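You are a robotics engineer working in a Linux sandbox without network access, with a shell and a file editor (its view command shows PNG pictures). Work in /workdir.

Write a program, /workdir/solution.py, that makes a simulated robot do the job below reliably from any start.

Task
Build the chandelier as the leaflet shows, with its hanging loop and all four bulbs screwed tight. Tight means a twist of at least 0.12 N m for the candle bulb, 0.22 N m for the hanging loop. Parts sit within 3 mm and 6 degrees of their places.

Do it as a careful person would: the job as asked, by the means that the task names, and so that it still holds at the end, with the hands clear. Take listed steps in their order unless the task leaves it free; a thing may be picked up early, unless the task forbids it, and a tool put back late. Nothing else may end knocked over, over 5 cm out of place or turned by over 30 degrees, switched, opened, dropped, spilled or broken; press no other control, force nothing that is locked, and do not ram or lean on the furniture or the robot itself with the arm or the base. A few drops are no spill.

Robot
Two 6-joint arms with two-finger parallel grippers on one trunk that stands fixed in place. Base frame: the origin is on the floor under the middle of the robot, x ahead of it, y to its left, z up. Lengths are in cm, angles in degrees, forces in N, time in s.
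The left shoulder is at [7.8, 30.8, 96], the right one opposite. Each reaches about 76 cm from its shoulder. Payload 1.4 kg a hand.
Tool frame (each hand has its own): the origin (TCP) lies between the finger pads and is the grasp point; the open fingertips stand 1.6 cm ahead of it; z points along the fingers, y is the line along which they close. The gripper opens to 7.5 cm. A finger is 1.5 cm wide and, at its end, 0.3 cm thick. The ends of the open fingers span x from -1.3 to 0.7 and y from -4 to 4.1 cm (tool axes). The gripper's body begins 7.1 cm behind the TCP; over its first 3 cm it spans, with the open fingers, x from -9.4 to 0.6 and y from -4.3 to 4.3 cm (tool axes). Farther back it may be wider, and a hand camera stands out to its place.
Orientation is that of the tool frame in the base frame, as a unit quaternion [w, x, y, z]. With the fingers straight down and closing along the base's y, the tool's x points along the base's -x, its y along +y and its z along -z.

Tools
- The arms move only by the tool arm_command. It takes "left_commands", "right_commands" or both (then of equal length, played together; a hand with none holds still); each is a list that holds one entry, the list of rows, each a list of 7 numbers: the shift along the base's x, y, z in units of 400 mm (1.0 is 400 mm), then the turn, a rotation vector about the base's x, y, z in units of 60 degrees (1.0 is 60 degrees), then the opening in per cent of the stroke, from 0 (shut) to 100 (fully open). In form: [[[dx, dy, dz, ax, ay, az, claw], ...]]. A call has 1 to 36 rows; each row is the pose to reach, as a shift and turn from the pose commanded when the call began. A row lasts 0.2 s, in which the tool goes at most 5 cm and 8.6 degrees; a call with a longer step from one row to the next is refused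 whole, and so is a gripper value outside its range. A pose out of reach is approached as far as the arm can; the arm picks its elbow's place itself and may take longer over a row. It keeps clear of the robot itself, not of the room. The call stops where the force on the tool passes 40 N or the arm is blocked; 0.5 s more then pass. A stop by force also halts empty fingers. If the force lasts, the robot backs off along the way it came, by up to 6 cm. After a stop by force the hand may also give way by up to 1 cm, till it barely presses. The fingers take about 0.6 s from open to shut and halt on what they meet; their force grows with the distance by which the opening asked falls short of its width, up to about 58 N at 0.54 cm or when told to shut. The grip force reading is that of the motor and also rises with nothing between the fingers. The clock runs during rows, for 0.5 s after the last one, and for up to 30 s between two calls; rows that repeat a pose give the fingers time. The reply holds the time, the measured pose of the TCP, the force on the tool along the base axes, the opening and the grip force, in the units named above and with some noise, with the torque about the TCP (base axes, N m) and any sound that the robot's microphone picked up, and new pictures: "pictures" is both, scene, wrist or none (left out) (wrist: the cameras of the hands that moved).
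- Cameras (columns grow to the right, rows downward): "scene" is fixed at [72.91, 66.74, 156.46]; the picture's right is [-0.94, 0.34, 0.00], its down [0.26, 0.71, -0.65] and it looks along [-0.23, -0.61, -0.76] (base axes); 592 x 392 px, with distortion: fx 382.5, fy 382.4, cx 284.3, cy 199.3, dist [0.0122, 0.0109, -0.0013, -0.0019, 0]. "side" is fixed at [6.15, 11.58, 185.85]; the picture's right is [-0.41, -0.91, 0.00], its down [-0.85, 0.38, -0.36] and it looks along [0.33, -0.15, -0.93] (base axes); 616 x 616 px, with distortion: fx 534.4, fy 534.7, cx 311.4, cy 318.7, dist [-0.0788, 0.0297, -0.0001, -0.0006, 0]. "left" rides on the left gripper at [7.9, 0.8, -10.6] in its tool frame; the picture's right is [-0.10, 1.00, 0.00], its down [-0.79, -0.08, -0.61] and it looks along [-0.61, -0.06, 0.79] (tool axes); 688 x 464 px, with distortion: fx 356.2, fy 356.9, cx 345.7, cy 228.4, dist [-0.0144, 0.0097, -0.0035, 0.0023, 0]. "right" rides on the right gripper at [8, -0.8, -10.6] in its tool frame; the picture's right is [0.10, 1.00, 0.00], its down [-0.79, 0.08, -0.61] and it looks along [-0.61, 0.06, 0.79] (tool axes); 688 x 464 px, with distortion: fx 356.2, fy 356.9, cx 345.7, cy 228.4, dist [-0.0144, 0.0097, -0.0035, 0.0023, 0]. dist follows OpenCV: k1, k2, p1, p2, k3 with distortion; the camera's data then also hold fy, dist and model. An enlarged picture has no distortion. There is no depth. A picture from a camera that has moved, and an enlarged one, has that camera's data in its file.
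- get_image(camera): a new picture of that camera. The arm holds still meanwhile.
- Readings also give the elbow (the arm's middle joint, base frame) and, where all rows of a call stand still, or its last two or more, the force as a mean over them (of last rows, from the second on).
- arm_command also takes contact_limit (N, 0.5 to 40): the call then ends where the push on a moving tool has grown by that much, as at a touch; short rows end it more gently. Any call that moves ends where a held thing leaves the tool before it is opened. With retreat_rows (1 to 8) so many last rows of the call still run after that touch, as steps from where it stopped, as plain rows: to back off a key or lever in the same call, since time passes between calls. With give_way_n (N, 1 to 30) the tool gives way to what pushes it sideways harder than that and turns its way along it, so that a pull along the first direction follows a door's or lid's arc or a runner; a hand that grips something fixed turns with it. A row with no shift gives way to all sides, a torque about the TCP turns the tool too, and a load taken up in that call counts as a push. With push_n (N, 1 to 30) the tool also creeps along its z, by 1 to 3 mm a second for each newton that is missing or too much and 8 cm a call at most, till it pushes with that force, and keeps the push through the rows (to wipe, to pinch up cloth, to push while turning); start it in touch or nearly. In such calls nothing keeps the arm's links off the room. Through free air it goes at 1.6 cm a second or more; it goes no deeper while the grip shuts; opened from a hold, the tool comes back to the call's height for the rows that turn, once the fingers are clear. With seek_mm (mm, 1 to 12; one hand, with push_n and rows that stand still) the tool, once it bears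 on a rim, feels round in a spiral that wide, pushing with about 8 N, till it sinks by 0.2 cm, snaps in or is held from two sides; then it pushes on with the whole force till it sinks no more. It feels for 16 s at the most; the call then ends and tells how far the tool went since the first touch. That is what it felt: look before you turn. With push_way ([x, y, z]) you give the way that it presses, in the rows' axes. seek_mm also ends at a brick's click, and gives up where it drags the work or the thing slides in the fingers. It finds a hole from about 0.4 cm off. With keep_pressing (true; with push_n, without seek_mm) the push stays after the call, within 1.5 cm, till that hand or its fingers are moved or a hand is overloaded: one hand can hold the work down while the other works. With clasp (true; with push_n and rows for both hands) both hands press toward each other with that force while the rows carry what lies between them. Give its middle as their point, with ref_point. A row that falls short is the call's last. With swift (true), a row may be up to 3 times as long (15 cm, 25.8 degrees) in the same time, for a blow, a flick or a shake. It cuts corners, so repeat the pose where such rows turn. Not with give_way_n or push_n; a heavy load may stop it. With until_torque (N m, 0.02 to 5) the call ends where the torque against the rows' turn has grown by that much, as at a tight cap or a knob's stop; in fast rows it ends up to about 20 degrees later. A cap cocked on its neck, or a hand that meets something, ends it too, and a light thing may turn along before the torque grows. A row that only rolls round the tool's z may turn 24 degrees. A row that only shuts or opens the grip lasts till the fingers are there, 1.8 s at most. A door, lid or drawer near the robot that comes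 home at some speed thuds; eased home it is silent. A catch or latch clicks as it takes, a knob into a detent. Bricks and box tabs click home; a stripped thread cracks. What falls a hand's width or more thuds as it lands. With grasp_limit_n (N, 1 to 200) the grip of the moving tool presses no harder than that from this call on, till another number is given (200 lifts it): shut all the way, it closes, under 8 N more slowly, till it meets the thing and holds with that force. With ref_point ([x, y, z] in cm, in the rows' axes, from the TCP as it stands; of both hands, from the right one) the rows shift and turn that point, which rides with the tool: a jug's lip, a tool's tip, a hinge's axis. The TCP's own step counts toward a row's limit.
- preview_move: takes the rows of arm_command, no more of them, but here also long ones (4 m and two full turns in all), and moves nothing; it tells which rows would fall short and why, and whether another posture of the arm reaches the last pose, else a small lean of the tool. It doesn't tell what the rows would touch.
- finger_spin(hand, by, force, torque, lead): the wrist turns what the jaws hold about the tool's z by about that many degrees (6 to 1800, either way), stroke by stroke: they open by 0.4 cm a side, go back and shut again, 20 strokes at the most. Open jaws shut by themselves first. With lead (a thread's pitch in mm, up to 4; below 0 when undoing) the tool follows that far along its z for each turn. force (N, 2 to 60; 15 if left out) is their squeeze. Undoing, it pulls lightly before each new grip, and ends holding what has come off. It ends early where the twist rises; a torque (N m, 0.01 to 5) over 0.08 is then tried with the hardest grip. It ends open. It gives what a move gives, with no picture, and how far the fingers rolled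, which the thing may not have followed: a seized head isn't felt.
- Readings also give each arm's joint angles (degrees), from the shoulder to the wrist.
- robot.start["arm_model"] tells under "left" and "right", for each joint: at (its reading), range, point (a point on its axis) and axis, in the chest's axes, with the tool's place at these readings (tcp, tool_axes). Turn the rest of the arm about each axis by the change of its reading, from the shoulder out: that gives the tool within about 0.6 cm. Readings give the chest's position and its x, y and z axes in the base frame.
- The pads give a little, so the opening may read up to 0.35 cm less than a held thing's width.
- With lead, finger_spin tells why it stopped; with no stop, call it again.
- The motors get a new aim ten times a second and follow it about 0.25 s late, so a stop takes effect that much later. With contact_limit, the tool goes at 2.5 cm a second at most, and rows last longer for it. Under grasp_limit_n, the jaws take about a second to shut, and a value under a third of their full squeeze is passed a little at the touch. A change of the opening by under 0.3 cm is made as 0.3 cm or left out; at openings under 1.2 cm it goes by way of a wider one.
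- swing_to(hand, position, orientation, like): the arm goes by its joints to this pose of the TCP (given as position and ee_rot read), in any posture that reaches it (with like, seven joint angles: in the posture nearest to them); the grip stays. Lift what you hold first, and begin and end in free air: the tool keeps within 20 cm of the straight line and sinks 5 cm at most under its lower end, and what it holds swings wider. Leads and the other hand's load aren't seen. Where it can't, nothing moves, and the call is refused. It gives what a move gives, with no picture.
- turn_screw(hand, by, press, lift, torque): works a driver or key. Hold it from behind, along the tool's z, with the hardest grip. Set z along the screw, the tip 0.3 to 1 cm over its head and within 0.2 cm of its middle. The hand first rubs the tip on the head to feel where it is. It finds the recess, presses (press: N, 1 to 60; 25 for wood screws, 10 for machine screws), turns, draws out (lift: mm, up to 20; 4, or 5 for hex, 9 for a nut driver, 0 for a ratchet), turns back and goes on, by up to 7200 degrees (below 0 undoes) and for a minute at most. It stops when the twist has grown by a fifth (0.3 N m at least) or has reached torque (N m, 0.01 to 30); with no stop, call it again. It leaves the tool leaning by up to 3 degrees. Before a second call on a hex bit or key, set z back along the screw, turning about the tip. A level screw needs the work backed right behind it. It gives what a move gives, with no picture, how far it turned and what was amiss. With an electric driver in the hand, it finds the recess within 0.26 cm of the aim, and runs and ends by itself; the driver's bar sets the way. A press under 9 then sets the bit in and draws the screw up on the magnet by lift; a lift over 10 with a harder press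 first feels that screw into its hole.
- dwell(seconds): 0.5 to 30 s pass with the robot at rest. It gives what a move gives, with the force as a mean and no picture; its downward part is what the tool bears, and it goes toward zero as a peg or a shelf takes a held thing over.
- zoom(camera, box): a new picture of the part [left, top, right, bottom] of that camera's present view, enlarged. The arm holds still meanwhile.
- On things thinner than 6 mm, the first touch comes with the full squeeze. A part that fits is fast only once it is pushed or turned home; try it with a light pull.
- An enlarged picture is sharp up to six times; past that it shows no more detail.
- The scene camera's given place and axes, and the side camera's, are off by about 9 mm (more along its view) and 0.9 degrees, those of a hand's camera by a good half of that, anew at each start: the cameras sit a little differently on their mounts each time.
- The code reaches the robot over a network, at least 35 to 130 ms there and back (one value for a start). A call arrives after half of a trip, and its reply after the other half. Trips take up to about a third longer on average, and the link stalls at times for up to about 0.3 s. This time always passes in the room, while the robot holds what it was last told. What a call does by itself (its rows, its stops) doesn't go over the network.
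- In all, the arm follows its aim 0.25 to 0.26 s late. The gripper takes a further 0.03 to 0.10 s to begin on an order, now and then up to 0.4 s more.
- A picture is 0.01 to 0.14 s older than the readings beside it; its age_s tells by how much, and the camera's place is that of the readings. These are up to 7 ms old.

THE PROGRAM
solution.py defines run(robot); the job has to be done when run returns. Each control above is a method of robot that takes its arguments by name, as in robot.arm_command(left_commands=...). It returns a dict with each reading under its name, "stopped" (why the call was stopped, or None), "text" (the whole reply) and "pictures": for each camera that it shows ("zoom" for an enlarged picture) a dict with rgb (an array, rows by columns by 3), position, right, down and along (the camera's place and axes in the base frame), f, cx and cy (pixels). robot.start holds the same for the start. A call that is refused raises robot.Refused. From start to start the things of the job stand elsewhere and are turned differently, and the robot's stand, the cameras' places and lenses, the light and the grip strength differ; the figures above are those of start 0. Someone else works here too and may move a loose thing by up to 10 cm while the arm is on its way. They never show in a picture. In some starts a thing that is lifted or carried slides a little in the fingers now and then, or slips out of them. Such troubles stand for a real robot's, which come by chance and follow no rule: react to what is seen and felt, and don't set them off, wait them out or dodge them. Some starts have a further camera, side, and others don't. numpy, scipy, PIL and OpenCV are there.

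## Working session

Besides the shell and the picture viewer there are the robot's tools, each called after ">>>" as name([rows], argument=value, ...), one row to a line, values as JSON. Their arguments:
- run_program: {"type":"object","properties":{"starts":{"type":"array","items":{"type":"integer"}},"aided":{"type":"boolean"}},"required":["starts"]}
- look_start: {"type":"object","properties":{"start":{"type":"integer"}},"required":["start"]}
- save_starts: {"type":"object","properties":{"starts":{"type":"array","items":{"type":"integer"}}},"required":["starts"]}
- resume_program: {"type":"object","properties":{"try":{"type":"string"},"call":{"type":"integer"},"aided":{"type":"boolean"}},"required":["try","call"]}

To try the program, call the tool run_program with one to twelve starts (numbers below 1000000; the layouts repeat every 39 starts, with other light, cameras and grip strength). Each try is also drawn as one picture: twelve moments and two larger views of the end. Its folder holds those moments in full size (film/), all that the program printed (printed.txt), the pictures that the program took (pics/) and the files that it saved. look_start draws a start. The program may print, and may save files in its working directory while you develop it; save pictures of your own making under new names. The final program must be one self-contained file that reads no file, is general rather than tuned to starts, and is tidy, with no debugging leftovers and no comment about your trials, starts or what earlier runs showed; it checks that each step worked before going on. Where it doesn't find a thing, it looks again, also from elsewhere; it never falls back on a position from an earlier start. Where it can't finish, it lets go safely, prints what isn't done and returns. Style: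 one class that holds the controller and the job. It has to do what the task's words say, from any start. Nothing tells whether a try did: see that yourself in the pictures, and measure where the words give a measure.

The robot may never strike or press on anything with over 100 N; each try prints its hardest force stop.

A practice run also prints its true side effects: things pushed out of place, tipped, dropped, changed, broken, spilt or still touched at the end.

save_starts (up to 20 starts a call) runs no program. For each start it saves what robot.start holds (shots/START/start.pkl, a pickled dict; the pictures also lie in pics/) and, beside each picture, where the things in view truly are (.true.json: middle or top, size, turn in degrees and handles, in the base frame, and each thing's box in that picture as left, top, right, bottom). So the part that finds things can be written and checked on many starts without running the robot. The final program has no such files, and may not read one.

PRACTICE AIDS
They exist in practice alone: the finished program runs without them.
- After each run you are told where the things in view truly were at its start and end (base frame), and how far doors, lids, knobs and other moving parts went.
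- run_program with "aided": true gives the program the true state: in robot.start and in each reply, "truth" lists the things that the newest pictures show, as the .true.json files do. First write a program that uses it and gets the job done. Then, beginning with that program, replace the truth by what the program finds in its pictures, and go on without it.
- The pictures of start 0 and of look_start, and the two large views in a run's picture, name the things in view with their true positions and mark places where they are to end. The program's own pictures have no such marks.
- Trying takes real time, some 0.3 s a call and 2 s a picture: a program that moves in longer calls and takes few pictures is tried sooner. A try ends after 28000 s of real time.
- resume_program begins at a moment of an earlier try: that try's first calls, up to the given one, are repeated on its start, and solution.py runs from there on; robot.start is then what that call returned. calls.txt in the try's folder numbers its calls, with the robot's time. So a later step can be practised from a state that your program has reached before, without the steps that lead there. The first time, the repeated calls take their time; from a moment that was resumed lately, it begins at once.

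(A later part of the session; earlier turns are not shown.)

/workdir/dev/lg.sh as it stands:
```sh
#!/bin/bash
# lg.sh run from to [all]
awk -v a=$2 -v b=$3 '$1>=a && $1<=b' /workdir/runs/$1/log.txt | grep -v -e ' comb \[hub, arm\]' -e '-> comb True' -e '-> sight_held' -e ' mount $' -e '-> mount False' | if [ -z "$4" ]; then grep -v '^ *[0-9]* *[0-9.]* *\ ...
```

>>> run_program(starts=[61,62,65,67,70,32,33,34,35,36,37,38])

```text
start 61: the program ran to its end; ended at 1280 s after 649 calls; force stops 0; side effects: none; picture: runs/032_start61/film.png
truly, at the start (base frame, cm): chandelier hub middle [51.4, -3.9, 83.2], turned 82.0 degrees; chandelier arm middle [23.5, 20.9, 80.7], turned 90.0 degrees; candle cup middle [38.3, 34.7, 74.8], turned 100.0 degrees; candle sleeve middle [41.6, -38.9, 76.6], turned -91.0 degrees; chandelier arm middle [28.7, 20.9, 80.7], turned 90.0 degrees; candle cup middle [51.6, 27.9, 74.8], turned -85.0 degrees; candle sleeve middle [39.4, -3.1, 76.6], turned 49.0 degrees; chandelier arm middle [33.9, 20.9, 80.7], turned 90.0 degrees; candle cup middle [49.7, 9.3, 74.8], turned -4.0 degrees; candle sleeve middle [38.4, -25.7, 76.6], turned 90.0 degrees; chandelier arm middle [39.1, 20.9, 80.7], turned 90.0 degrees; candle cup middle [32.9, 5.9, 74.8], turned 57.0 degrees; candle sleeve middle [66.1, -43.7, 76.6], turned 99.0 degrees; hub cover middle [24.8, -42.0, 75.5], turned 145.0 degrees; oak column middle [48.7, -50.5, 77.9], turned 6.0 degrees; brass collar middle [55.5, -19.5, 74.8], turned -168.0 degrees
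truly, at the end (base frame, cm): chandelier hub middle [32.9, -1.8, 83.2], turned 47.0 degrees; chandelier arm middle [27.2, 3.6, 80.1], turned 138.0 degrees; candle cup middle [41.3, 7.4, 80.4], turned 43.0 degrees; candle sleeve middle [24.2, -10.8, 83.4], turned -175.0 degrees; chandelier arm middle [27.5, -7.6, 80.1], turned -134.0 degrees; candle cup middle [42.1, -10.1, 80.5], turned -22.0 degrees; candle sleeve middle [23.8, 6.6, 83.4], turned -128.0 degrees; chandelier arm middle [38.3, 4.0, 80.1], turned 47.0 degrees; candle cup middle [23.7, 6.7, 80.5], turned 58.0 degrees; candle sleeve middle [42.1, -10.2, 83.4], turned 108.0 degrees; chandelier arm middle [38.8, -7.1, 80.1], turned -42.0 degrees; candle cup middle [24.2, -10.8, 80.5], turned 41.0 degrees; candle sleeve middle [41.4, 7.4, 83.4], turned -139.0 degrees; hub cover middle [32.9, -1.8, 80.3], turned 157.0 degrees; oak column middle [32.9, -1.8, 85.7], turned 80.0 degrees; brass collar middle [32.9, -1.8, 90.4], turned -138.0 degrees
Setback: no hand can move the candle bulb.
Setback: no hand can move the candle bulb.
Setback: the fingers do not get down beside the candle bulb.
Setback: the fingers do not get down beside the candle bulb.
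Setback: the candle bulb is not where it was.
Traceback (most recent call last):
  File "solution.py", line 2350, in persist
    self.recover()
    ~~~~~~~~~~~~^^
  File "solution.py", line 2481, in _rec
    if s.setbacks>4: raise RuntimeError('dev abort')
                     ^^^^^^^^^^^^^^^^^^^^^^^^^^^^^^^
RuntimeError: dev abort
calls 649 cpu 131 MB 363 seated 17

start 62: the program ran to its end; ended at 1924 s after 965 calls; force stops 2, the hardest at 40 N; side effects: none; picture: runs/032_start62/film.png
truly, at the start (base frame, cm): chandelier hub middle [46.0, 15.1, 83.2], turned 32.0 degrees; chandelier arm middle [33.5, 30.9, 80.7], turned 90.0 degrees; candle cup middle [66.8, 26.4, 74.8], turned 180.0 degrees; candle sleeve middle [69.4, -23.9, 76.6], turned 124.0 degrees; chandelier arm middle [38.7, 30.9, 80.7], turned 90.0 degrees; candle cup middle [51.2, 57.6, 74.8], turned 160.0 degrees; candle sleeve middle [45.5, -11.1, 76.6], turned -146.0 degrees; chandelier arm middle [43.9, 30.9, 80.7], turned 90.0 degrees; candle cup middle [59.7, 42.8, 74.8], turned -46.0 degrees; candle sleeve middle [76.8, -22.9, 76.6], turned -22.0 degrees; chandelier arm middle [49.1, 30.9, 80.7], turned 90.0 degrees; candle cup middle [41.6, 44.0, 74.8], turned -94.0 degrees; candle sleeve middle [45.8, -20.6, 76.6], turned -4.0 degrees; hub cover middle [38.4, -42.4, 75.5], turned -128.0 degrees; oak column middle [64.9, -4.0, 77.9], turned -138.0 degrees; brass collar middle [51.7, 3.6, 74.8], turned 101.0 degrees
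truly, at the end (base frame, cm): chandelier hub middle [38.3, 4.3, 83.2], turned 45.0 degrees; chandelier arm middle [32.8, 9.9, 80.1], turned 134.0 degrees; candle cup middle [47.2, 13.0, 80.4], turned 164.0 degrees; candle sleeve middle [47.2, 13.0, 83.4], turned 121.0 degrees; chandelier arm middle [44.0, 9.8, 80.1], turned 44.0 degrees; candle cup middle [29.4, -4.4, 80.4], turned 86.0 degrees; candle sleeve middle [47.2, -4.3, 83.4], turned -169.0 degrees; chandelier arm middle [44.0, -1.2, 80.1], turned -44.0 degrees; candle cup middle [47.2, -4.3, 80.5], turned -133.0 degrees; candle sleeve middle [29.6, 13.2, 83.4], turned -104.0 degrees; chandelier arm middle [32.7, -1.3, 80.1], turned -136.0 degrees; candle cup middle [29.6, 13.2, 80.5], turned -137.0 degrees; candle sleeve middle [29.4, -4.4, 83.4], turned 104.0 degrees; hub cover middle [38.3, 4.3, 80.3], turned -80.0 degrees; oak column middle [38.2, 4.3, 85.7], turned -77.0 degrees; brass collar middle [38.2, 4.3, 90.4], turned 163.0 degrees
Setback: the right arm was stopped: stopped in row 3 (right hand): the force on the tool passed its limit at 40 N (the readings are from after the stop); the commanded pose is now the measured one.
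The chandelier is built.
calls 965 cpu 182 MB 363 seated 20

start 65: the program ran to its end; ended at 556 s after 254 calls; force stops 0; side effects: none; picture: runs/032_start65/film.png
truly, at the start (base frame, cm): chandelier hub middle [52.0, 2.3, 83.2], turned -37.0 degrees; chandelier arm middle [33.5, 20.9, 80.7], turned 90.0 degrees; candle cup middle [52.1, 33.3, 74.8], turned 176.0 degrees; candle sleeve middle [31.3, -15.9, 76.6], turned -165.0 degrees; chandelier arm middle [38.7, 20.9, 80.7], turned 90.0 degrees; candle cup middle [46.3, 51.1, 74.8], turned 176.0 degrees; candle sleeve middle [62.7, -9.0, 76.6], turned 22.0 degrees; chandelier arm middle [43.9, 20.9, 80.7], turned 90.0 degrees; candle cup middle [54.3, 45.4, 74.8], turned 150.0 degrees; candle sleeve middle [66.2, -25.3, 76.6], turned -80.0 degrees; chandelier arm middle [49.1, 20.9, 80.7], turned 90.0 degrees; candle cup middle [67.7, 13.4, 74.8], turned 103.0 degrees; candle sleeve middle [46.4, -39.8, 76.6], turned 56.0 degrees; hub cover middle [37.5, -43.5, 75.5], turned -93.0 degrees; oak column middle [43.9, -19.5, 77.9], turned 127.0 degrees; brass collar middle [49.1, -46.2, 74.8], turned -152.0 degrees
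truly, at the end (base frame, cm): chandelier hub middle [38.1, -0.2, 83.2], turned -45.0 degrees; chandelier arm middle [32.5, 5.5, 80.1], turned 135.0 degrees; candle cup middle [52.1, 33.3, 74.8], turned 176.0 degrees; candle sleeve middle [31.3, -15.9, 76.6], turned -165.0 degrees; chandelier arm middle [43.7, 5.3, 80.1], turned 44.0 degrees; candle cup middle [46.3, 51.1, 74.8], turned 176.0 degrees; candle sleeve middle [62.7, -9.0, 76.6], turned 22.0 degrees; chandelier arm middle [43.6, -5.8, 80.1], turned -45.0 degrees; candle cup middle [54.3, 45.4, 74.8], turned 150.0 degrees; candle sleeve middle [66.2, -25.3, 76.6], turned -80.0 degrees; chandelier arm middle [32.4, -5.8, 80.1], turned -135.0 degrees; candle cup middle [67.7, 13.4, 74.8], turned 103.0 degrees; candle sleeve middle [46.4, -39.8, 76.6], turned 56.0 degrees; hub cover middle [38.0, -0.2, 80.3], turned -109.0 degrees; oak column middle [38.1, -0.2, 85.7], turned 87.0 degrees; brass collar middle [38.1, -0.2, 90.4], turned -54.0 degrees
Setback: there is no better place for the hanging loop.
Setback: there is no better place for the hanging loop.
Setback: there is no better place for the hanging loop.
Setback: there is no better place for the hanging loop.
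Setback: there is no better place for the hanging loop.
Traceback (most recent call last):
  File "solution.py", line 2350, in persist
    self.recover()
    ~~~~~~~~~~~~^^
  File "solution.py", line 2481, in _rec
    if s.setbacks>4: raise RuntimeError('dev abort')
                     ^^^^^^^^^^^^^^^^^^^^^^^^^^^^^^^
RuntimeError: dev abort
calls 254 cpu 144 MB 363 seated 7

start 67: the program ran to its end; ended at 1746 s after 856 calls; force stops 0; side effects: none; picture: runs/032_start67/film.png
truly, at the start (base frame, cm): chandelier hub middle [25.0, 19.9, 83.2], turned -57.0 degrees; chandelier arm middle [23.5, 35.9, 80.7], turned 90.0 degrees; candle cup middle [30.7, 53.3, 74.8], turned 131.0 degrees; candle sleeve middle [27.5, -0.5, 76.6], turned 160.0 degrees; chandelier arm middle [28.7, 35.9, 80.7], turned 90.0 degrees; candle cup middle [52.6, 20.6, 74.8], turned -42.0 degrees; candle sleeve middle [42.4, 7.3, 76.6], turned 22.0 degrees; chandelier arm middle [33.9, 35.9, 80.7], turned 90.0 degrees; candle cup middle [49.3, 31.6, 74.8], turned 133.0 degrees; candle sleeve middle [42.9, -0.9, 76.6], turned -141.0 degrees; chandelier arm middle [39.1, 35.9, 80.7], turned 90.0 degrees; candle cup middle [56.6, -2.3, 74.8], turned 105.0 degrees; candle sleeve middle [61.8, -24.1, 76.6], turned -149.0 degrees; hub cover middle [27.4, -28.6, 75.5], turned 179.0 degrees; oak column middle [38.1, 17.1, 77.9], turned 31.0 degrees; brass collar middle [22.3, 2.1, 74.8], turned -86.0 degrees
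truly, at the end (base frame, cm): chandelier hub middle [32.3, 10.4, 83.2], turned -77.0 degrees; chandelier arm middle [30.5, 18.1, 80.1], turned 103.0 degrees; candle cup middle [44.4, 13.2, 80.4], turned 83.0 degrees; candle sleeve middle [44.4, 13.2, 83.4], turned -85.0 degrees; chandelier arm middle [34.1, 2.7, 80.1], turned -78.0 degrees; candle cup middle [20.2, 7.7, 80.5], turned -160.0 degrees; candle sleeve middle [20.2, 7.7, 83.4], turned 53.0 degrees; chandelier arm middle [40.0, 12.2, 80.1], turned 13.0 degrees; candle cup middle [29.5, 22.5, 80.5], turned 150.0 degrees; candle sleeve middle [29.5, 22.5, 83.4], turned 174.0 degrees; chandelier arm middle [24.6, 8.7, 80.1], turned -168.0 degrees; candle cup middle [35.0, -1.7, 80.4], turned 147.0 degrees; candle sleeve middle [35.0, -1.7, 83.4], turned -120.0 degrees; hub cover middle [32.3, 10.3, 80.3], turned 162.0 degrees; oak column middle [32.4, 10.4, 85.7], turned -173.0 degrees; brass collar middle [32.3, 10.4, 90.4], turned 133.0 degrees
The chandelier is built.
calls 856 cpu 151 MB 362 seated 20

start 70: the program ran to its end; ended at 1678 s after 830 calls; force stops 0; side effects: none; picture: runs/032_start70/film.png
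truly, at the start (base frame, cm): chandelier hub middle [45.6, -0.8, 83.2], turned 136.0 degrees; chandelier arm middle [28.5, 25.9, 80.7], turned 90.0 degrees; candle cup middle [50.9, 42.1, 74.8], turned 150.0 degrees; candle sleeve middle [56.8, -28.0, 76.6], turned -137.0 degrees; chandelier arm middle [33.7, 25.9, 80.7], turned 90.0 degrees; candle cup middle [42.7, 51.9, 74.8], turned -14.0 degrees; candle sleeve middle [35.5, 14.2, 76.6], turned -107.0 degrees; chandelier arm middle [38.9, 25.9, 80.7], turned 90.0 degrees; candle cup middle [34.3, 41.2, 74.8], turned 140.0 degrees; candle sleeve middle [61.8, -33.8, 76.6], turned 73.0 degrees; chandelier arm middle [44.1, 25.9, 80.7], turned 90.0 degrees; candle cup middle [59.5, 31.1, 74.8], turned -58.0 degrees; candle sleeve middle [34.6, -11.1, 76.6], turned -39.0 degrees; hub cover middle [51.0, -17.5, 75.5], turned 90.0 degrees; oak column middle [52.5, 11.6, 77.9], turned 93.0 degrees; brass collar middle [57.4, -7.3, 74.8], turned 41.0 degrees
truly, at the end (base frame, cm): chandelier hub middle [33.2, 1.4, 83.2], turned 135.0 degrees; chandelier arm middle [38.7, -4.3, 80.1], turned -46.0 degrees; candle cup middle [41.8, -7.5, 80.4], turned 136.0 degrees; candle sleeve middle [24.3, -7.3, 83.4], turned 78.0 degrees; chandelier arm middle [27.6, 7.0, 80.1], turned 135.0 degrees; candle cup middle [42.0, 10.3, 80.5], turned -44.0 degrees; candle sleeve middle [24.3, 10.1, 83.4], turned 173.0 degrees; chandelier arm middle [38.8, 7.0, 80.1], turned 45.0 degrees; candle cup middle [24.3, 10.1, 80.5], turned 109.0 degrees; candle sleeve middle [42.1, 10.2, 83.4], turned 121.0 degrees; chandelier arm middle [27.5, -4.2, 80.1], turned -136.0 degrees; candle cup middle [24.3, -7.3, 80.4], turned -133.0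 degrees; candle sleeve middle [41.8, -7.5, 83.4], turned -51.0 degrees; hub cover middle [33.2, 1.4, 80.3], turned 105.0 degrees; oak column middle [33.2, 1.4, 85.7], turned 69.0 degrees; brass collar middle [33.2, 1.4, 90.4], turned 51.0 degrees
Setback: the right arm was stopped: stopped in row 7 (right hand): the held thing left the tool; the commanded pose is now the measured one.
The chandelier is built.
calls 830 cpu 133 MB 362 seated 20

start 32: the program ran to its end; ended at 1877 s after 912 calls; force stops 1, the hardest at 40 N; side effects: none; picture: runs/032_start32/film.png
truly, at the start (base frame, cm): chandelier hub middle [49.2, 11.7, 83.2], turned 7.0 degrees; chandelier arm middle [28.5, 30.9, 80.7], turned 90.0 degrees; candle cup middle [60.5, 24.1, 74.8], turned -24.0 degrees; candle sleeve middle [32.2, 18.3, 76.6], turned 157.0 degrees; chandelier arm middle [33.7, 30.9, 80.7], turned 90.0 degrees; candle cup middle [53.4, 41.6, 74.8], turned 72.0 degrees; candle sleeve middle [57.5, -1.4, 76.6], turned -47.0 degrees; chandelier arm middle [38.9, 30.9, 80.7], turned 90.0 degrees; candle cup middle [40.6, 45.7, 74.8], turned -50.0 degrees; candle sleeve middle [55.2, -43.0, 76.6], turned -87.0 degrees; chandelier arm middle [44.1, 30.9, 80.7], turned 90.0 degrees; candle cup middle [64.6, 38.8, 74.8], turned 156.0 degrees; candle sleeve middle [46.3, -13.7, 76.6], turned -127.0 degrees; hub cover middle [33.1, -30.7, 75.5], turned -72.0 degrees; oak column middle [34.4, 5.6, 77.9], turned 4.0 degrees; brass collar middle [58.0, -20.2, 74.8], turned -113.0 degrees
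truly, at the end (base frame, cm): chandelier hub middle [34.5, 4.3, 83.2], turned 42.0 degrees; chandelier arm middle [39.9, -1.4, 80.1], turned -46.0 degrees; candle cup middle [25.1, -3.7, 80.4], turned -104.0 degrees; candle sleeve middle [26.4, 13.8, 83.4], turned 132.0 degrees; chandelier arm middle [28.6, -0.8, 80.1], turned -140.0 degrees; candle cup middle [44.0, 12.5, 80.5], turned 53.0 degrees; candle sleeve middle [44.0, 12.5, 83.4], turned -34.0 degrees; chandelier arm middle [40.5, 9.6, 80.1], turned 41.0 degrees; candle cup middle [26.3, 13.8, 80.4], turned -61.0 degrees; candle sleeve middle [43.1, -4.7, 83.4], turned -30.0 degrees; chandelier arm middle [29.4, 10.3, 80.1], turned 130.0 degrees; candle cup middle [43.1, -4.7, 80.4], turned 156.0 degrees; candle sleeve middle [25.0, -3.7, 83.4], turned -18.0 degrees; hub cover middle [34.5, 4.3, 80.3], turned -60.0 degrees; oak column middle [34.5, 4.3, 85.7], turned -60.0 degrees; brass collar middle [34.5, 4.3, 90.4], turned -69.0 degrees
Setback: the candle bulb has fallen off its seat.
The chandelier is built.
calls 912 cpu 206 MB 363 seated 20

start 33: the program ran to its end; ended at 1767 s after 880 calls; force stops 0; side effects: none; picture: runs/032_start33/film.png
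truly, at the start (base frame, cm): chandelier hub middle [38.7, 1.5, 83.2], turned 123.0 degrees; chandelier arm middle [28.5, 15.9, 80.7], turned 90.0 degrees; candle cup middle [54.8, 19.6, 74.8], turned 116.0 degrees; candle sleeve middle [46.6, -55.5, 76.6], turned -46.0 degrees; chandelier arm middle [33.7, 15.9, 80.7], turned 90.0 degrees; candle cup middle [41.1, -10.5, 74.8], turned -162.0 degrees; candle sleeve middle [42.8, -37.4, 76.6], turned -145.0 degrees; chandelier arm middle [38.9, 15.9, 80.7], turned 90.0 degrees; candle cup middle [38.6, 33.4, 74.8], turned 5.0 degrees; candle sleeve middle [45.7, -20.5, 76.6], turned 138.0 degrees; chandelier arm middle [44.1, 15.9, 80.7], turned 90.0 degrees; candle cup middle [52.0, 36.7, 74.8], turned -153.0 degrees; candle sleeve middle [58.6, -8.7, 76.6], turned -43.0 degrees; hub cover middle [32.6, -52.5, 75.5], turned -124.0 degrees; oak column middle [67.5, -34.5, 77.9], turned 115.0 degrees; brass collar middle [35.8, -22.9, 74.8], turned -127.0 degrees
truly, at the end (base frame, cm): chandelier hub middle [33.9, -5.9, 83.2], turned 130.0 degrees; chandelier arm middle [27.7, -10.9, 80.1], turned -142.0 degrees; candle cup middle [42.0, -15.3, 80.4], turned 52.0 degrees; candle sleeve middle [25.9, 3.8, 83.4], turned 56.0 degrees; chandelier arm middle [39.9, -0.8, 80.1], turned 40.0 degrees; candle cup middle [24.1, -13.7, 80.5], turned 90.0 degrees; candle sleeve middle [42.0, -15.3, 83.4], turned -107.0 degrees; chandelier arm middle [39.0, -11.9, 80.1], turned -49.0 degrees; candle cup middle [25.9, 3.8, 80.5], turned -47.0 degrees; candle sleeve middle [24.1, -13.7, 83.4], turned 146.0 degrees; chandelier arm middle [28.8, 0.2, 80.1], turned 130.0 degrees; candle cup middle [43.5, 2.1, 80.5], turned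 160.0 degrees; candle sleeve middle [43.5, 2.1, 83.4], turned -99.0 degrees; hub cover middle [33.8, -5.9, 80.3], turned 126.0 degrees; oak column middle [33.8, -6.0, 85.7], turned 171.0 degrees; brass collar middle [33.8, -5.9, 90.4], turned -142.0 degrees
Setback: the left arm was stopped: stopped in row 5 (left hand): the held thing left the tool; the commanded pose is now the measured one.
The chandelier is built.
calls 880 cpu 158 MB 363 seated 20

start 34: the program ran to its end; ended at 1848 s after 882 calls; force stops 1, the hardest at 40 N; side effects: none; picture: runs/032_start34/film.png
truly, at the start (base frame, cm): chandelier hub middle [43.7, 13.7, 83.2], turned -79.0 degrees; chandelier arm middle [28.5, 30.9, 80.7], turned 90.0 degrees; candle cup middle [31.7, 47.3, 74.8], turned 79.0 degrees; candle sleeve middle [30.6, 9.5, 76.6], turned 8.0 degrees; chandelier arm middle [33.7, 30.9, 80.7], turned 90.0 degrees; candle cup middle [59.2, 30.8, 74.8], turned -79.0 degrees; candle sleeve middle [38.0, 0.2, 76.6], turned -114.0 degrees; chandelier arm middle [38.9, 30.9, 80.7], turned 90.0 degrees; candle cup middle [62.2, 14.6, 74.8], turned -174.0 degrees; candle sleeve middle [54.1, 2.4, 76.6], turned -81.0 degrees; chandelier arm middle [44.1, 30.9, 80.7], turned 90.0 degrees; candle cup middle [40.0, 57.0, 74.8], turned 172.0 degrees; candle sleeve middle [62.6, -7.9, 76.6], turned -147.0 degrees; hub cover middle [28.8, -35.6, 75.5], turned -108.0 degrees; oak column middle [56.3, -5.6, 77.9], turned -55.0 degrees; brass collar middle [62.4, -39.4, 74.8], turned 134.0 degrees
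truly, at the end (base frame, cm): chandelier hub middle [33.0, 1.6, 83.2], turned -47.0 degrees; chandelier arm middle [27.6, 7.4, 80.1], turned 133.0 degrees; candle cup middle [24.5, 10.7, 80.4], turned 20.0 degrees; candle sleeve middle [24.5, 10.7, 83.4], turned -84.0 degrees; chandelier arm middle [27.1, -3.7, 80.1], turned -138.0 degrees; candle cup middle [41.5, -7.4, 80.5], turned -52.0 degrees; candle sleeve middle [23.6, -6.8, 83.4], turned -103.0 degrees; chandelier arm middle [38.7, 7.0, 80.1], turned 43.0 degrees; candle cup middle [23.7, -6.7, 80.4], turned 123.0 degrees; candle sleeve middle [42.1, 10.2, 83.4], turned -29.0 degrees; chandelier arm middle [38.4, -4.2, 80.1], turned -47.0 degrees; candle cup middle [42.1, 10.2, 80.4], turned 96.0 degrees; candle sleeve middle [41.4, -7.4, 83.4], turned -132.0 degrees; hub cover middle [33.0, 1.6, 80.3], turned -95.0 degrees; oak column middle [32.9, 1.6, 85.7], turned -85.0 degrees; brass collar middle [32.9, 1.5, 90.4], turned -172.0 degrees
Setback: the seat of the candle bulb is not where it was.
The chandelier is built.
calls 882 cpu 156 MB 362 seated 20

start 35: the program ran to its end; ended at 2162 s after 1052 calls; force stops 0; side effects: none; picture: runs/032_start35/film.png
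truly, at the start (base frame, cm): chandelier hub middle [61.4, 4.4, 83.2], turned -147.0 degrees; chandelier arm middle [33.5, 30.9, 80.7], turned 90.0 degrees; candle cup middle [37.2, 47.5, 74.8], turned 108.0 degrees; candle sleeve middle [41.8, 17.1, 76.6], turned 160.0 degrees; chandelier arm middle [38.7, 30.9, 80.7], turned 90.0 degrees; candle cup middle [57.1, 34.0, 74.8], turned 109.0 degrees; candle sleeve middle [52.4, -9.9, 76.6], turned -36.0 degrees; chandelier arm middle [43.9, 30.9, 80.7], turned 90.0 degrees; candle cup middle [48.8, 10.4, 74.8], turned -17.0 degrees; candle sleeve middle [48.5, -17.0, 76.6], turned 114.0 degrees; chandelier arm middle [49.1, 30.9, 80.7], turned 90.0 degrees; candle cup middle [65.2, 37.8, 74.8], turned -98.0 degrees; candle sleeve middle [66.0, -23.8, 76.6], turned 34.0 degrees; hub cover middle [38.2, -31.7, 75.5], turned -165.0 degrees; oak column middle [58.4, -15.1, 77.9], turned 9.0 degrees; brass collar middle [58.0, -6.8, 74.8], turned -171.0 degrees
truly, at the end (base frame, cm): chandelier hub middle [39.0, 4.2, 83.2], turned -125.0 degrees; chandelier arm middle [45.5, -0.5, 80.1], turned -36.0 degrees; candle cup middle [29.0, 11.5, 80.5], turned 162.0 degrees; candle sleeve middle [29.0, 11.6, 83.4], turned 126.0 degrees; chandelier arm middle [34.6, -2.4, 80.1], turned -124.0 degrees; candle cup middle [46.4, 14.1, 80.4], turned 106.0 degrees; candle sleeve middle [49.2, -3.1, 83.4], turned -31.0 degrees; chandelier arm middle [43.7, 10.6, 80.1], turned 54.0 degrees; candle cup middle [32.1, -6.1, 80.5], turned 39.0 degrees; candle sleeve middle [32.1, -6.2, 83.4], turned -108.0 degrees; chandelier arm middle [32.7, 8.8, 80.1], turned 143.0 degrees; candle cup middle [49.2, -3.0, 80.4], turned -170.0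 degrees; candle sleeve middle [46.4, 14.2, 83.4], turned 57.0 degrees; hub cover middle [39.0, 4.1, 80.3], turned -123.0 degrees; oak column middle [39.0, 4.2, 85.7], turned 17.0 degrees; brass collar middle [39.0, 4.1, 90.4], turned -143.0 degrees
Setback: the candle bulb does not go onto its seat.
Setback: the candle bulb has fallen off its seat.
The chandelier is built.
calls 1052 cpu 211 MB 396 seated 20

start 36: the program ran to its end; ended at 1827 s after 903 calls; force stops 0; side effects: none; picture: runs/032_start36/film.png
truly, at the start (base frame, cm): chandelier hub middle [60.3, -10.9, 83.2], turned -120.0 degrees; chandelier arm middle [33.5, 20.9, 80.7], turned 90.0 degrees; candle cup middle [51.2, 38.7, 74.8], turned 179.0 degrees; candle sleeve middle [50.4, -23.4, 76.6], turned -178.0 degrees; chandelier arm middle [38.7, 20.9, 80.7], turned 90.0 degrees; candle cup middle [56.3, 11.3, 74.8], turned 68.0 degrees; candle sleeve middle [28.5, -30.6, 76.6], turned -137.0 degrees; chandelier arm middle [43.9, 20.9, 80.7], turned 90.0 degrees; candle cup middle [47.4, 8.2, 74.8], turned 71.0 degrees; candle sleeve middle [59.2, -37.5, 76.6], turned -26.0 degrees; chandelier arm middle [49.1, 20.9, 80.7], turned 90.0 degrees; candle cup middle [31.3, 0.1, 74.8], turned 16.0 degrees; candle sleeve middle [63.4, -30.4, 76.6], turned -14.0 degrees; hub cover middle [33.4, -9.4, 75.5], turned 176.0 degrees; oak column middle [46.1, -11.7, 77.9], turned 16.0 degrees; brass collar middle [68.8, -39.4, 74.8], turned 94.0 degrees
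truly, at the end (base frame, cm): chandelier hub middle [38.0, -0.9, 83.2], turned -136.0 degrees; chandelier arm middle [32.6, 4.9, 80.1], turned 132.0 degrees; candle cup middle [47.1, 7.7, 80.4], turned -167.0 degrees; candle sleeve middle [46.7, -9.8, 83.4], turned -162.0 degrees; chandelier arm middle [32.2, -6.3, 80.1], turned -138.0 degrees; candle cup middle [29.5, 8.3, 80.5], turned 21.0 degrees; candle sleeve middle [28.7, -9.4, 83.4], turned 173.0 degrees; chandelier arm middle [43.5, -6.6, 80.1], turned -46.0 degrees; candle cup middle [28.8, -9.3, 80.4], turned 113.0 degrees; candle sleeve middle [29.5, 8.2, 83.4], turned 50.0 degrees; chandelier arm middle [43.7, 4.5, 80.1], turned 43.0 degrees; candle cup middle [46.7, -9.8, 80.5], turned 54.0 degrees; candle sleeve middle [47.1, 7.6, 83.4], turned 13.0 degrees; hub cover middle [37.9, -0.9, 80.3], turned -95.0 degrees; oak column middle [37.9, -0.9, 85.7], turned 21.0 degrees; brass collar middle [37.9, -0.9, 90.4], turned 132.0 degrees
Setback: the hanging loop has moved.
Setback: the candle cup is not where it was.
The chandelier is built.
calls 903 cpu 151 MB 362 seated 20

start 37: the program ran to its end; ended at 1771 s after 885 calls; force stops 0; side effects: none; picture: runs/032_start37/film.png
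truly, at the start (base frame, cm): chandelier hub middle [53.4, 7.2, 83.2], turned 72.0 degrees; chandelier arm middle [28.5, 30.9, 80.7], turned 90.0 degrees; candle cup middle [54.2, 22.3, 74.8], turned -105.0 degrees; candle sleeve middle [46.5, -2.5, 76.6], turned 105.0 degrees; chandelier arm middle [33.7, 30.9, 80.7], turned 90.0 degrees; candle cup middle [51.7, 49.8, 74.8], turned -29.0 degrees; candle sleeve middle [32.7, -33.1, 76.6], turned -155.0 degrees; chandelier arm middle [38.9, 30.9, 80.7], turned 90.0 degrees; candle cup middle [37.6, 47.1, 74.8], turned -40.0 degrees; candle sleeve middle [42.7, -20.0, 76.6], turned 155.0 degrees; chandelier arm middle [44.1, 30.9, 80.7], turned 90.0 degrees; candle cup middle [36.5, 12.2, 74.8], turned -95.0 degrees; candle sleeve middle [45.2, -14.4, 76.6], turned 53.0 degrees; hub cover middle [32.2, -43.2, 75.5], turned -108.0 degrees; oak column middle [37.6, 2.4, 77.9], turned 54.0 degrees; brass collar middle [37.7, -7.0, 74.8], turned -113.0 degrees
truly, at the end (base frame, cm): chandelier hub middle [34.7, 1.2, 83.2], turned 46.0 degrees; chandelier arm middle [29.1, 6.8, 80.1], turned 135.0 degrees; candle cup middle [43.6, 9.9, 80.5], turned -135.0 degrees; candle sleeve middle [25.9, -7.6, 83.4], turned 95.0 degrees; chandelier arm middle [29.2, -4.4, 80.1], turned -135.0 degrees; candle cup middle [25.9, -7.5, 80.5], turned 179.0 degrees; candle sleeve middle [43.7, -7.6, 83.4], turned -47.0 degrees; chandelier arm middle [40.4, 6.7, 80.1], turned 43.0 degrees; candle cup middle [25.8, 10.0, 80.4], turned 45.0 degrees; candle sleeve middle [25.8, 9.9, 83.4], turned 101.0 degrees; chandelier arm middle [40.4, -4.3, 80.1], turned -44.0 degrees; candle cup middle [43.6, -7.4, 80.5], turned -79.0 degrees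; candle sleeve middle [43.7, 9.8, 83.4], turned -34.0 degrees; hub cover middle [34.7, 1.2, 80.3], turned -77.0 degrees; oak column middle [34.7, 1.2, 85.7], turned -4.0 degrees; brass collar middle [34.7, 1.2, 90.4], turned -170.0 degrees
The chandelier is built.
calls 885 cpu 163 MB 363 seated 20

start 38: the program ran to its end; ended at 1851 s after 897 calls; force stops 1, the hardest at 40 N; side effects: none; picture: runs/032_start38/film.png
truly, at the start (base frame, cm): chandelier hub middle [51.0, -6.8, 83.2], turned 94.0 degrees; chandelier arm middle [28.5, 20.9, 80.7], turned 90.0 degrees; candle cup middle [61.0, 23.3, 74.8], turned -57.0 degrees; candle sleeve middle [62.4, -3.1, 76.6], turned -96.0 degrees; chandelier arm middle [33.7, 20.9, 80.7], turned 90.0 degrees; candle cup middle [59.9, 13.6, 74.8], turned -68.0 degrees; candle sleeve middle [62.5, 2.6, 76.6], turned 150.0 degrees; chandelier arm middle [38.9, 20.9, 80.7], turned 90.0 degrees; candle cup middle [45.9, 4.3, 74.8], turned 79.0 degrees; candle sleeve middle [51.3, -32.3, 76.6], turned -2.0 degrees; chandelier arm middle [44.1, 20.9, 80.7], turned 90.0 degrees; candle cup middle [33.9, 5.3, 74.8], turned 157.0 degrees; candle sleeve middle [49.4, -27.6, 76.6], turned -13.0 degrees; hub cover middle [30.1, -42.6, 75.5], turned -101.0 degrees; oak column middle [40.3, -47.5, 77.9], turned 160.0 degrees; brass collar middle [60.4, -36.5, 74.8], turned -68.0 degrees
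truly, at the end (base frame, cm): chandelier hub middle [33.2, -1.4, 83.2], turned 136.0 degrees; chandelier arm middle [38.7, 4.2, 80.1], turned 46.0 degrees; candle cup middle [41.8, 7.5, 80.4], turned -104.0 degrees; candle sleeve middle [41.9, 7.5, 83.4], turned -142.0 degrees; chandelier arm middle [27.6, 4.2, 80.1], turned 134.0 degrees; candle cup middle [42.4, -9.9, 80.5], turned -79.0 degrees; candle sleeve middle [24.4, 7.4, 83.4], turned 93.0 degrees; chandelier arm middle [27.7, -7.1, 80.1], turned -134.0 degrees; candle cup middle [24.4, -10.3, 80.5], turned 67.0 degrees; candle sleeve middle [42.4, -9.9, 83.4], turned 30.0 degrees; chandelier arm middle [39.0, -6.9, 80.1], turned -43.0 degrees; candle cup middle [24.4, 7.4, 80.5], turned -146.0 degrees; candle sleeve middle [24.4, -10.3, 83.4], turned -137.0 degrees; hub cover middle [33.2, -1.4, 80.3], turned -67.0 degrees; oak column middle [33.3, -1.4, 85.7], turned -134.0 degrees; brass collar middle [33.2, -1.4, 90.4], turned -22.0 degrees
Setback: the candle bulb has fallen off its seat.
The chandelier is built.
calls 897 cpu 171 MB 363 seated 20
```

```bash
cd /workdir; ls runs/032_start32 | grep -v -e '^v0' -e '^state'; ls runs/032_start32/film; cd dev; PYTHONPATH=$PYTHONPATH:. python sk.py 032 | cut -c5-200
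```

```text
calls.txt
film
film.png
log.txt
pics
printed.txt
replies.pkl
solution.py
00_0s.png
01_45s.png
02_113s.png
03_193s.png
04_287s.png
05_448s.png
06_621s.png
07_950s.png
08_1114s.png
09_1309s.png
10_1612s.png
11_1877s.png
start32 569 l45 rim 0,60,5 | -8,15,(30) 9,40,(61) OK r0.56 0.63
start32 643 r45 rim 16,-44,11 | -3,-7,(20) -9,4,(40) 3,-2,(63) OK r0.47 0.65
start32 717 r45 rim 13,-44,7 | 2,-8,(12) 0,16,(33) !stopped in row 2 (right  3,53,(63) OK r0.12 r0.44 0.65
start32 803 l45 rim 19,47,-3 | -7,13,(19) -13,-6,(37) -14,-42,(45) -2,-35,(-38) -23,-50,(46) OK !None heard: thud r0.11 r0.10 r0.02 r0.09 seat.
start32 847 l45 rim 14,49,5 | -1,15,(25) 7,22,(59) OK r0.58 0.77
start33 575 r60 rim 19,-43,-13 | -34,22,(20) -24,9,(39) 6,-9,(49) 30,-18,(-43) -2,-5,(53) OK r0.66 0.77
start33 655 r45 rim 2,-43,5 | 1,-3,(33) 20,-18,(63) OK r0.47 0.74
start33 726 r75 rim 19,-56,3 | -12,-3,(20) -13,1,(33) 0,-2,(62) OK r0.47 0.80
start33 812 r60 rim 19,-60,-14 | 0,-16,(-1) -8,-3,(38) 19,-9,(57) OK r0.75 0.78
start34 556 r45 rim 32,-29,18 | 5,-6,(35) 19,-13,(55) OK r0.47 0.80
start34 633 r52 rim 18,-44,19 | -1,-3,(27) !stopped in row 2 (right  9,8,(65) OK r0.50 0.79
start34 708 r82 OK was.
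start34 729 r82 rim 18,-55,-14 | 1,-16,(10) -17,14,(42) 5,33,(60) OK r0.60 0.78
start34 815 r60 rim 19,-37,-12 | -8,-11,(35) 16,-7,(63) OK r0.70 0.82
start35 632 l45 rim 15,54,-2 | -11,6,(31) -3,12,(60) OK r0.51 0.84
start35 704 r45 rim 28,-46,5 | -7,7,(25) 7,-1,(60) OK r0.52 0.99
start35 775 r60 rim -25,-34,-17 | -3,-6,(26) 12,-29,(56) OK r0.56 0.74
start35 874 r82 rim 24,-49,-30 | -6,-13,(17) 1,-11,(14) -1,-3,(16) -22,20,(15) -1,33,(32) 20,13,(-78) -2,34,(44) FAIL
start35 889 r82 rim -2,-49,0 | -20,-11,(3) -18,26,(39) !None the right forearm l 37,131,(-479) 55,105,(-559) !None the right forearm l 40,58,(-317) FAIL
start35 899 r82 !None the right forearm l rim 25,-48,-13 | -11,16,(22) !None the right forearm l 31,103,(-399) 42,87,(-492) !None the right forearm l 43,9,(-118) !None the right forearm l FAIL
start35 911 r82 rim 19,-40,-10 | -5,-4,(0) -40,14,(42) !None the right forearm l -2,61,(-225) 38,47,(-315) !None the right wrist lea 65,33,(-232) FAIL
start35 921 r82 !None the right wrist lea !None the right wrist lea rim 58,-31,118 | !None the right wrist lea 31,-40,(4) 10,-9,(10) -4,30,(13) -13,46,(18) !None the right forearm l 2,110,(-222) !
start35 953 r82 rim 33,-54,3 | -7,-13,(-7) -18,17,(46) 3,25,(57) OK !None heard: thud r0.02 r0.23 r0.22 r0.05 seat.
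start35 988 l75 rim -3,61,-7 | -16,-16,(37) -3,-15,(56) OK r0.62 0.77
start36 579 r45 rim 16,-24,4 | 3,-5,(35) 18,-15,(57) OK r0.49 0.70
start36 655 r75 rim -13,-41,-10 | -16,-10,(18) 2,-16,(40) 4,-15,(62) OK r0.72 0.87
start36 729 r75 rim -18,-41,-6 | -4,-3,(24) 22,-22,(66) OK r0.64 0.61
start36 823 r52 rim 15,-46,20 | -28,13,(11) -10,15,(35) 12,-1,(47) 21,-16,(-13) -10,10,(54) OK r0.45 0.82
start37 599 l45 rim 18,44,-8 | 5,11,(33) 20,13,(59) OK r0.50 1.03
start37 671 l45 rim 4,55,13 | 2,2,(17) -1,-16,(35) 6,-7,(61) OK r0.47 1.00
start37 745 r45 rim 29,-40,1 | -8,-3,(17) -13,4,(31) 5,-10,(62) OK r0.44 0.76
start37 817 r60 rim -25,-53,-18 | -5,-11,(38) 17,-21,(56) OK r0.62 0.86
start38 547 r45 rim 21,-41,0 | 7,-9,(0) 2,19,(26) 18,7,(66) OK r0.46 0.54
start38 620 r68 rim 11,-48,25 | 0,-8,(2) -4,27,(11) -8,41,(37) 13,46,(37) 21,5,(-18) 10,66,(54) OK !None heard: thud r0.04 r0.03 r0.04 r0.03 seat.
start38 654 r68 rim 10,-51,13 | 2,4,(3) 3,17,(26) 15,32,(51) 12,15,(-15) 11,11,(64) OK r0.61 0.81
start38 740 r60 rim -47,-20,-3 | -4,-4,(39) !stopped in row 3 (right  41,13,(43) 45,17,(-40) 33,24,(45) OK r0.62 0.92
start38 830 r60 rim 25,-53,-14 | 17,-3,(25) 30,10,(45) 13,14,(-49) 13,1,(56) OK r0.75 0.88
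start61 565 r75 rim 10,-47,9 | -4,-14,(8) -3,4,(32) -3,17,(55) OK r0.54 0.71
start62 605 r45 rim 27,-37,10 | 3,-2,(18) -12,7,(32) 6,-5,(62) OK r0.50 0.74
start62 679 r45 rim 10,-57,10 | -7,-13,(1) 0,25,(29) !stopped in row 5 (right  !stopped in row 3 (right  OK one.
start62 705 r45 rim 12,-46,9 | -2,11,(38) 3,56,(60) OK r0.47 0.68
start62 797 r60 rim -71,-8,-6 | 16,-5,(40) 12,26,(42) -3,31,(-44) 31,7,(45) OK r0.42 0.96
start62 885 r75 rim -20,-40,-31 | -7,-36,(11) -7,-21,(13) -14,1,(12) 18,31,(13) 25,43,(25) 7,12,(-86) 34,53,(25) FAIL
start62 898 r75 rim 34,68,1 | 28,38,(0) 14,17,(4) -10,-20,(34) -11,-10,(61) OK r0.59 0.90
start67 542 l45 rim -2,56,4 | -11,-11,(1) 1,-13,(23) 11,2,(63) OK r0.54 0.77
start67 616 r45 rim 44,-27,27 | -14,0,(9) 2,10,(33) -16,33,(45) -17,23,(-9) -24,34,(45) FAIL
start67 629 r45 rim -40,62,21 | 2,28,(1) 24,-25,(45) 17,-29,(50) -7,-4,(-9) 19,-30,(48) OK r0.50 1.33
start67 711 r75 rim 17,-53,-4 | -6,-15,(29) 22,-39,(61) OK r0.68 0.74
start67 789 r68 rim -4,-50,-11 | 1,-3,(23) 16,-9,(65) OK r0.73 0.69
start70 525 r52 rim 33,-53,-3 | -8,-6,(24) 11,-15,(56) OK r0.50 0.79
start70 595 r60 rim 26,-52,2 | -21,6,(31) 0,-4,(56) OK r0.48 0.96
start70 671 r82 rim -17,-52,-18 | -15,5,(17) 1,-2,(35) 20,0,(49) 19,2,(-48) 14,-3,(52) OK r0.58 0.67
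start70 746 r82 rim -11,-40,-5 | -10,-17,(20) -2,0,(37) 33,23,(34) 35,23,(-51) -5,14,(42) FAIL
start70 759 r82 rim -14,-32,4 | 5,-7,(2) -8,4,(38) 15,20,(50) 23,16,(-26) 15,20,(50) OK r0.59 0.72
```

View /workdir/runs/032_start32/film.png

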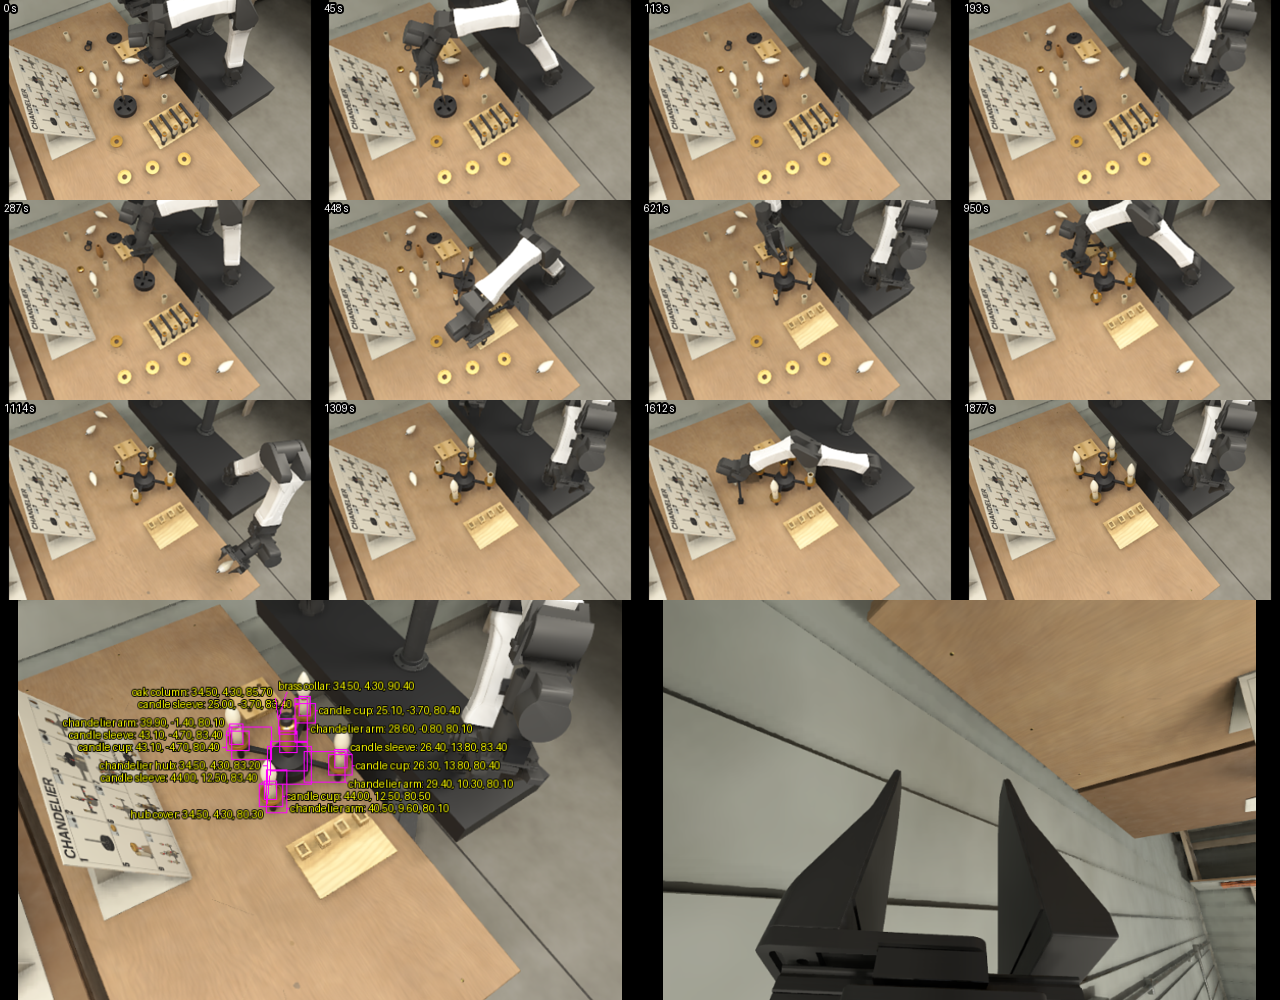

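```bash
cd /workdir/dev; for a in "32 803 820" "38 620 637" "35 953 966"; do set -- $a; echo == $1; W=175 ./lg.sh 032_start$1 $2 $3 all | grep -v -e ' [0-9.]* tip \[' -e 'lower' -e 'feel_socket$' -e 'rock$' | head -24; done
```

```text
== 32
 803 1620.7 -> choose_lookout <[28.18 19.05 91.26] tilt 20 yaw -107> cpu .8
 806 1623.9 fit sight_held .52 share 1.56 [-.21 -.07 .02 .27 -.83 .5]
 806 1623.9 fit sight_base .81 share 1.80 [.04 .13 .11 .28 -.52 -.61]
 806 1623.9 -> aim_at <[26.57 13.89 84.92] tilt 0 yaw 132> cpu .8
 813 1642.0 -> feel_socket <[26.34 13.39 84.92] tilt 0 yaw 132> cpu 1.7
 815 1644.2 ! None heard: thud
 815 1644.2 -> grip 4.60 
 816 1646.4 . l 8 [26.54 13.97 98.45] miss [.03 .01 -.06 .06 -.29 .24] [-3. -2. -3.] op 4.6
 816 1646.4 finish
 816 1646.4 inspect
 817 1646.4 fit sight_base .79 share .27 [-.06 .07 .06 . . -.59]
 817 1646.4 fit sight_base .79 share .27 [-.07 .07 .06 .01 . -.59]
 817 1646.4 fit height_of .11 share 1.00 [.02 . .39 -.46 .2 -.04]
 818 1651.0 . l 18 [25.85 13.25 100.35] miss [-.06 -.03 -.04 .26 .17 -.11] [3. -1. 1.] op 4.6
 819 1651.0 fit sight_base .63 share .66 [.16 .06 .05 -.19 .19 .52]
 819 1651.0 fit height_of .10 share .96 [. .01 .09 -.39 .14 -.02]
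 819 1651.0 find_seats
 819 1651.0 find_chandelier
 820 1654.0 . l 10 [29.34 10.72 100.48] miss [-.07 -.05 -.04 .03 .11 .02] [-2. 2. -3.] op 4.6
== 38
 620 1242.0 -> choose_lookout <[41.89 -10.92 92.94] tilt 68 yaw 91> 
 623 1243.6 fit sight_held .63 share 1.34 [.04 .05 .02 -.15 3.33 -.67]
 623 1243.6 fit sight_base .62 share 1.12 [.12 -.33 . -.07 -.2 .01]
 623 1243.6 -> aim_at <[41.94 -10.42 84.86] tilt 0 yaw -43> 
 631 1262.5 -> feel_socket <[42.03 -9.76 84.86] tilt 0 yaw -43> cpu 1.0
 633 1264.7 -> grip 4.49 
 634 1266.7 ! None heard: thud
 634 1266.7 . r 7 [42.09 -10.53 98.19] miss [.11 .02 .03 .07 -.33 .14] [. . -2.] op 4.49
 634 1266.7 finish
 634 1266.7 inspect
 635 1266.7 fit sight_base .49 share .34 [.16 -.13 .01 .03 -.03 -.52]
 635 1266.7 fit sight_base .41 share .35 [.06 -.11 .02 .02 -.03 .4]
 635 1266.7 fit height_of .04 share 1.00 [.01 -.01 -.14 .13 .4 -.03]
 636 1273.0 . r 26 [40.16 -12.78 100.78] miss [.07 .04 .12 .05 .12 -.07] [4. 2. 1.] op 4.49
 637 1273.0 fit sight_base .61 share .56 [-.17 .48 -.02 .04 -.1 .97]
 637 1273.0 fit height_of .03 share .93 [. -. .02 .01 . -.]
 637 1273.0 find_seats
 637 1273.0 find_chandelier
== 35
 953 1954.7 -> choose_lookout <[46.33 14.02 92.61] tilt 82 yaw -66> 
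 956 1956.0 fit sight_held .55 share 1.50 [.05 .12 -.1 -.02 -.49 .63]
 956 1956.0 fit sight_base .50 share .35 [-.19 -.55 .06 .05 .01 .01]
 956 1956.0 fit sight_base .34 share .34 [.03 -.26 .05 .11 -.02 .]
 956 1956.0 -> aim_at <[45.7 14.41 84.91] tilt 0 yaw 55> cpu .5
 962 1968.1 -> feel_socket <[45.73 14.67 84.91] tilt 0 yaw 55> cpu .7
 964 1970.1 -> grip 4.51 
 965 1972.1 ! None heard: thud
 965 1972.1 . r 7 [45.97 13.89 98.05] miss [.12 -.06 .35 .23 -.23 .07] [-6. -2. 1.] op 4.51
 965 1972.1 finish
 965 1972.1 inspect
 966 1972.1 fit height_of .02 share .49 [. . .97 -.08 .16 -.]
```

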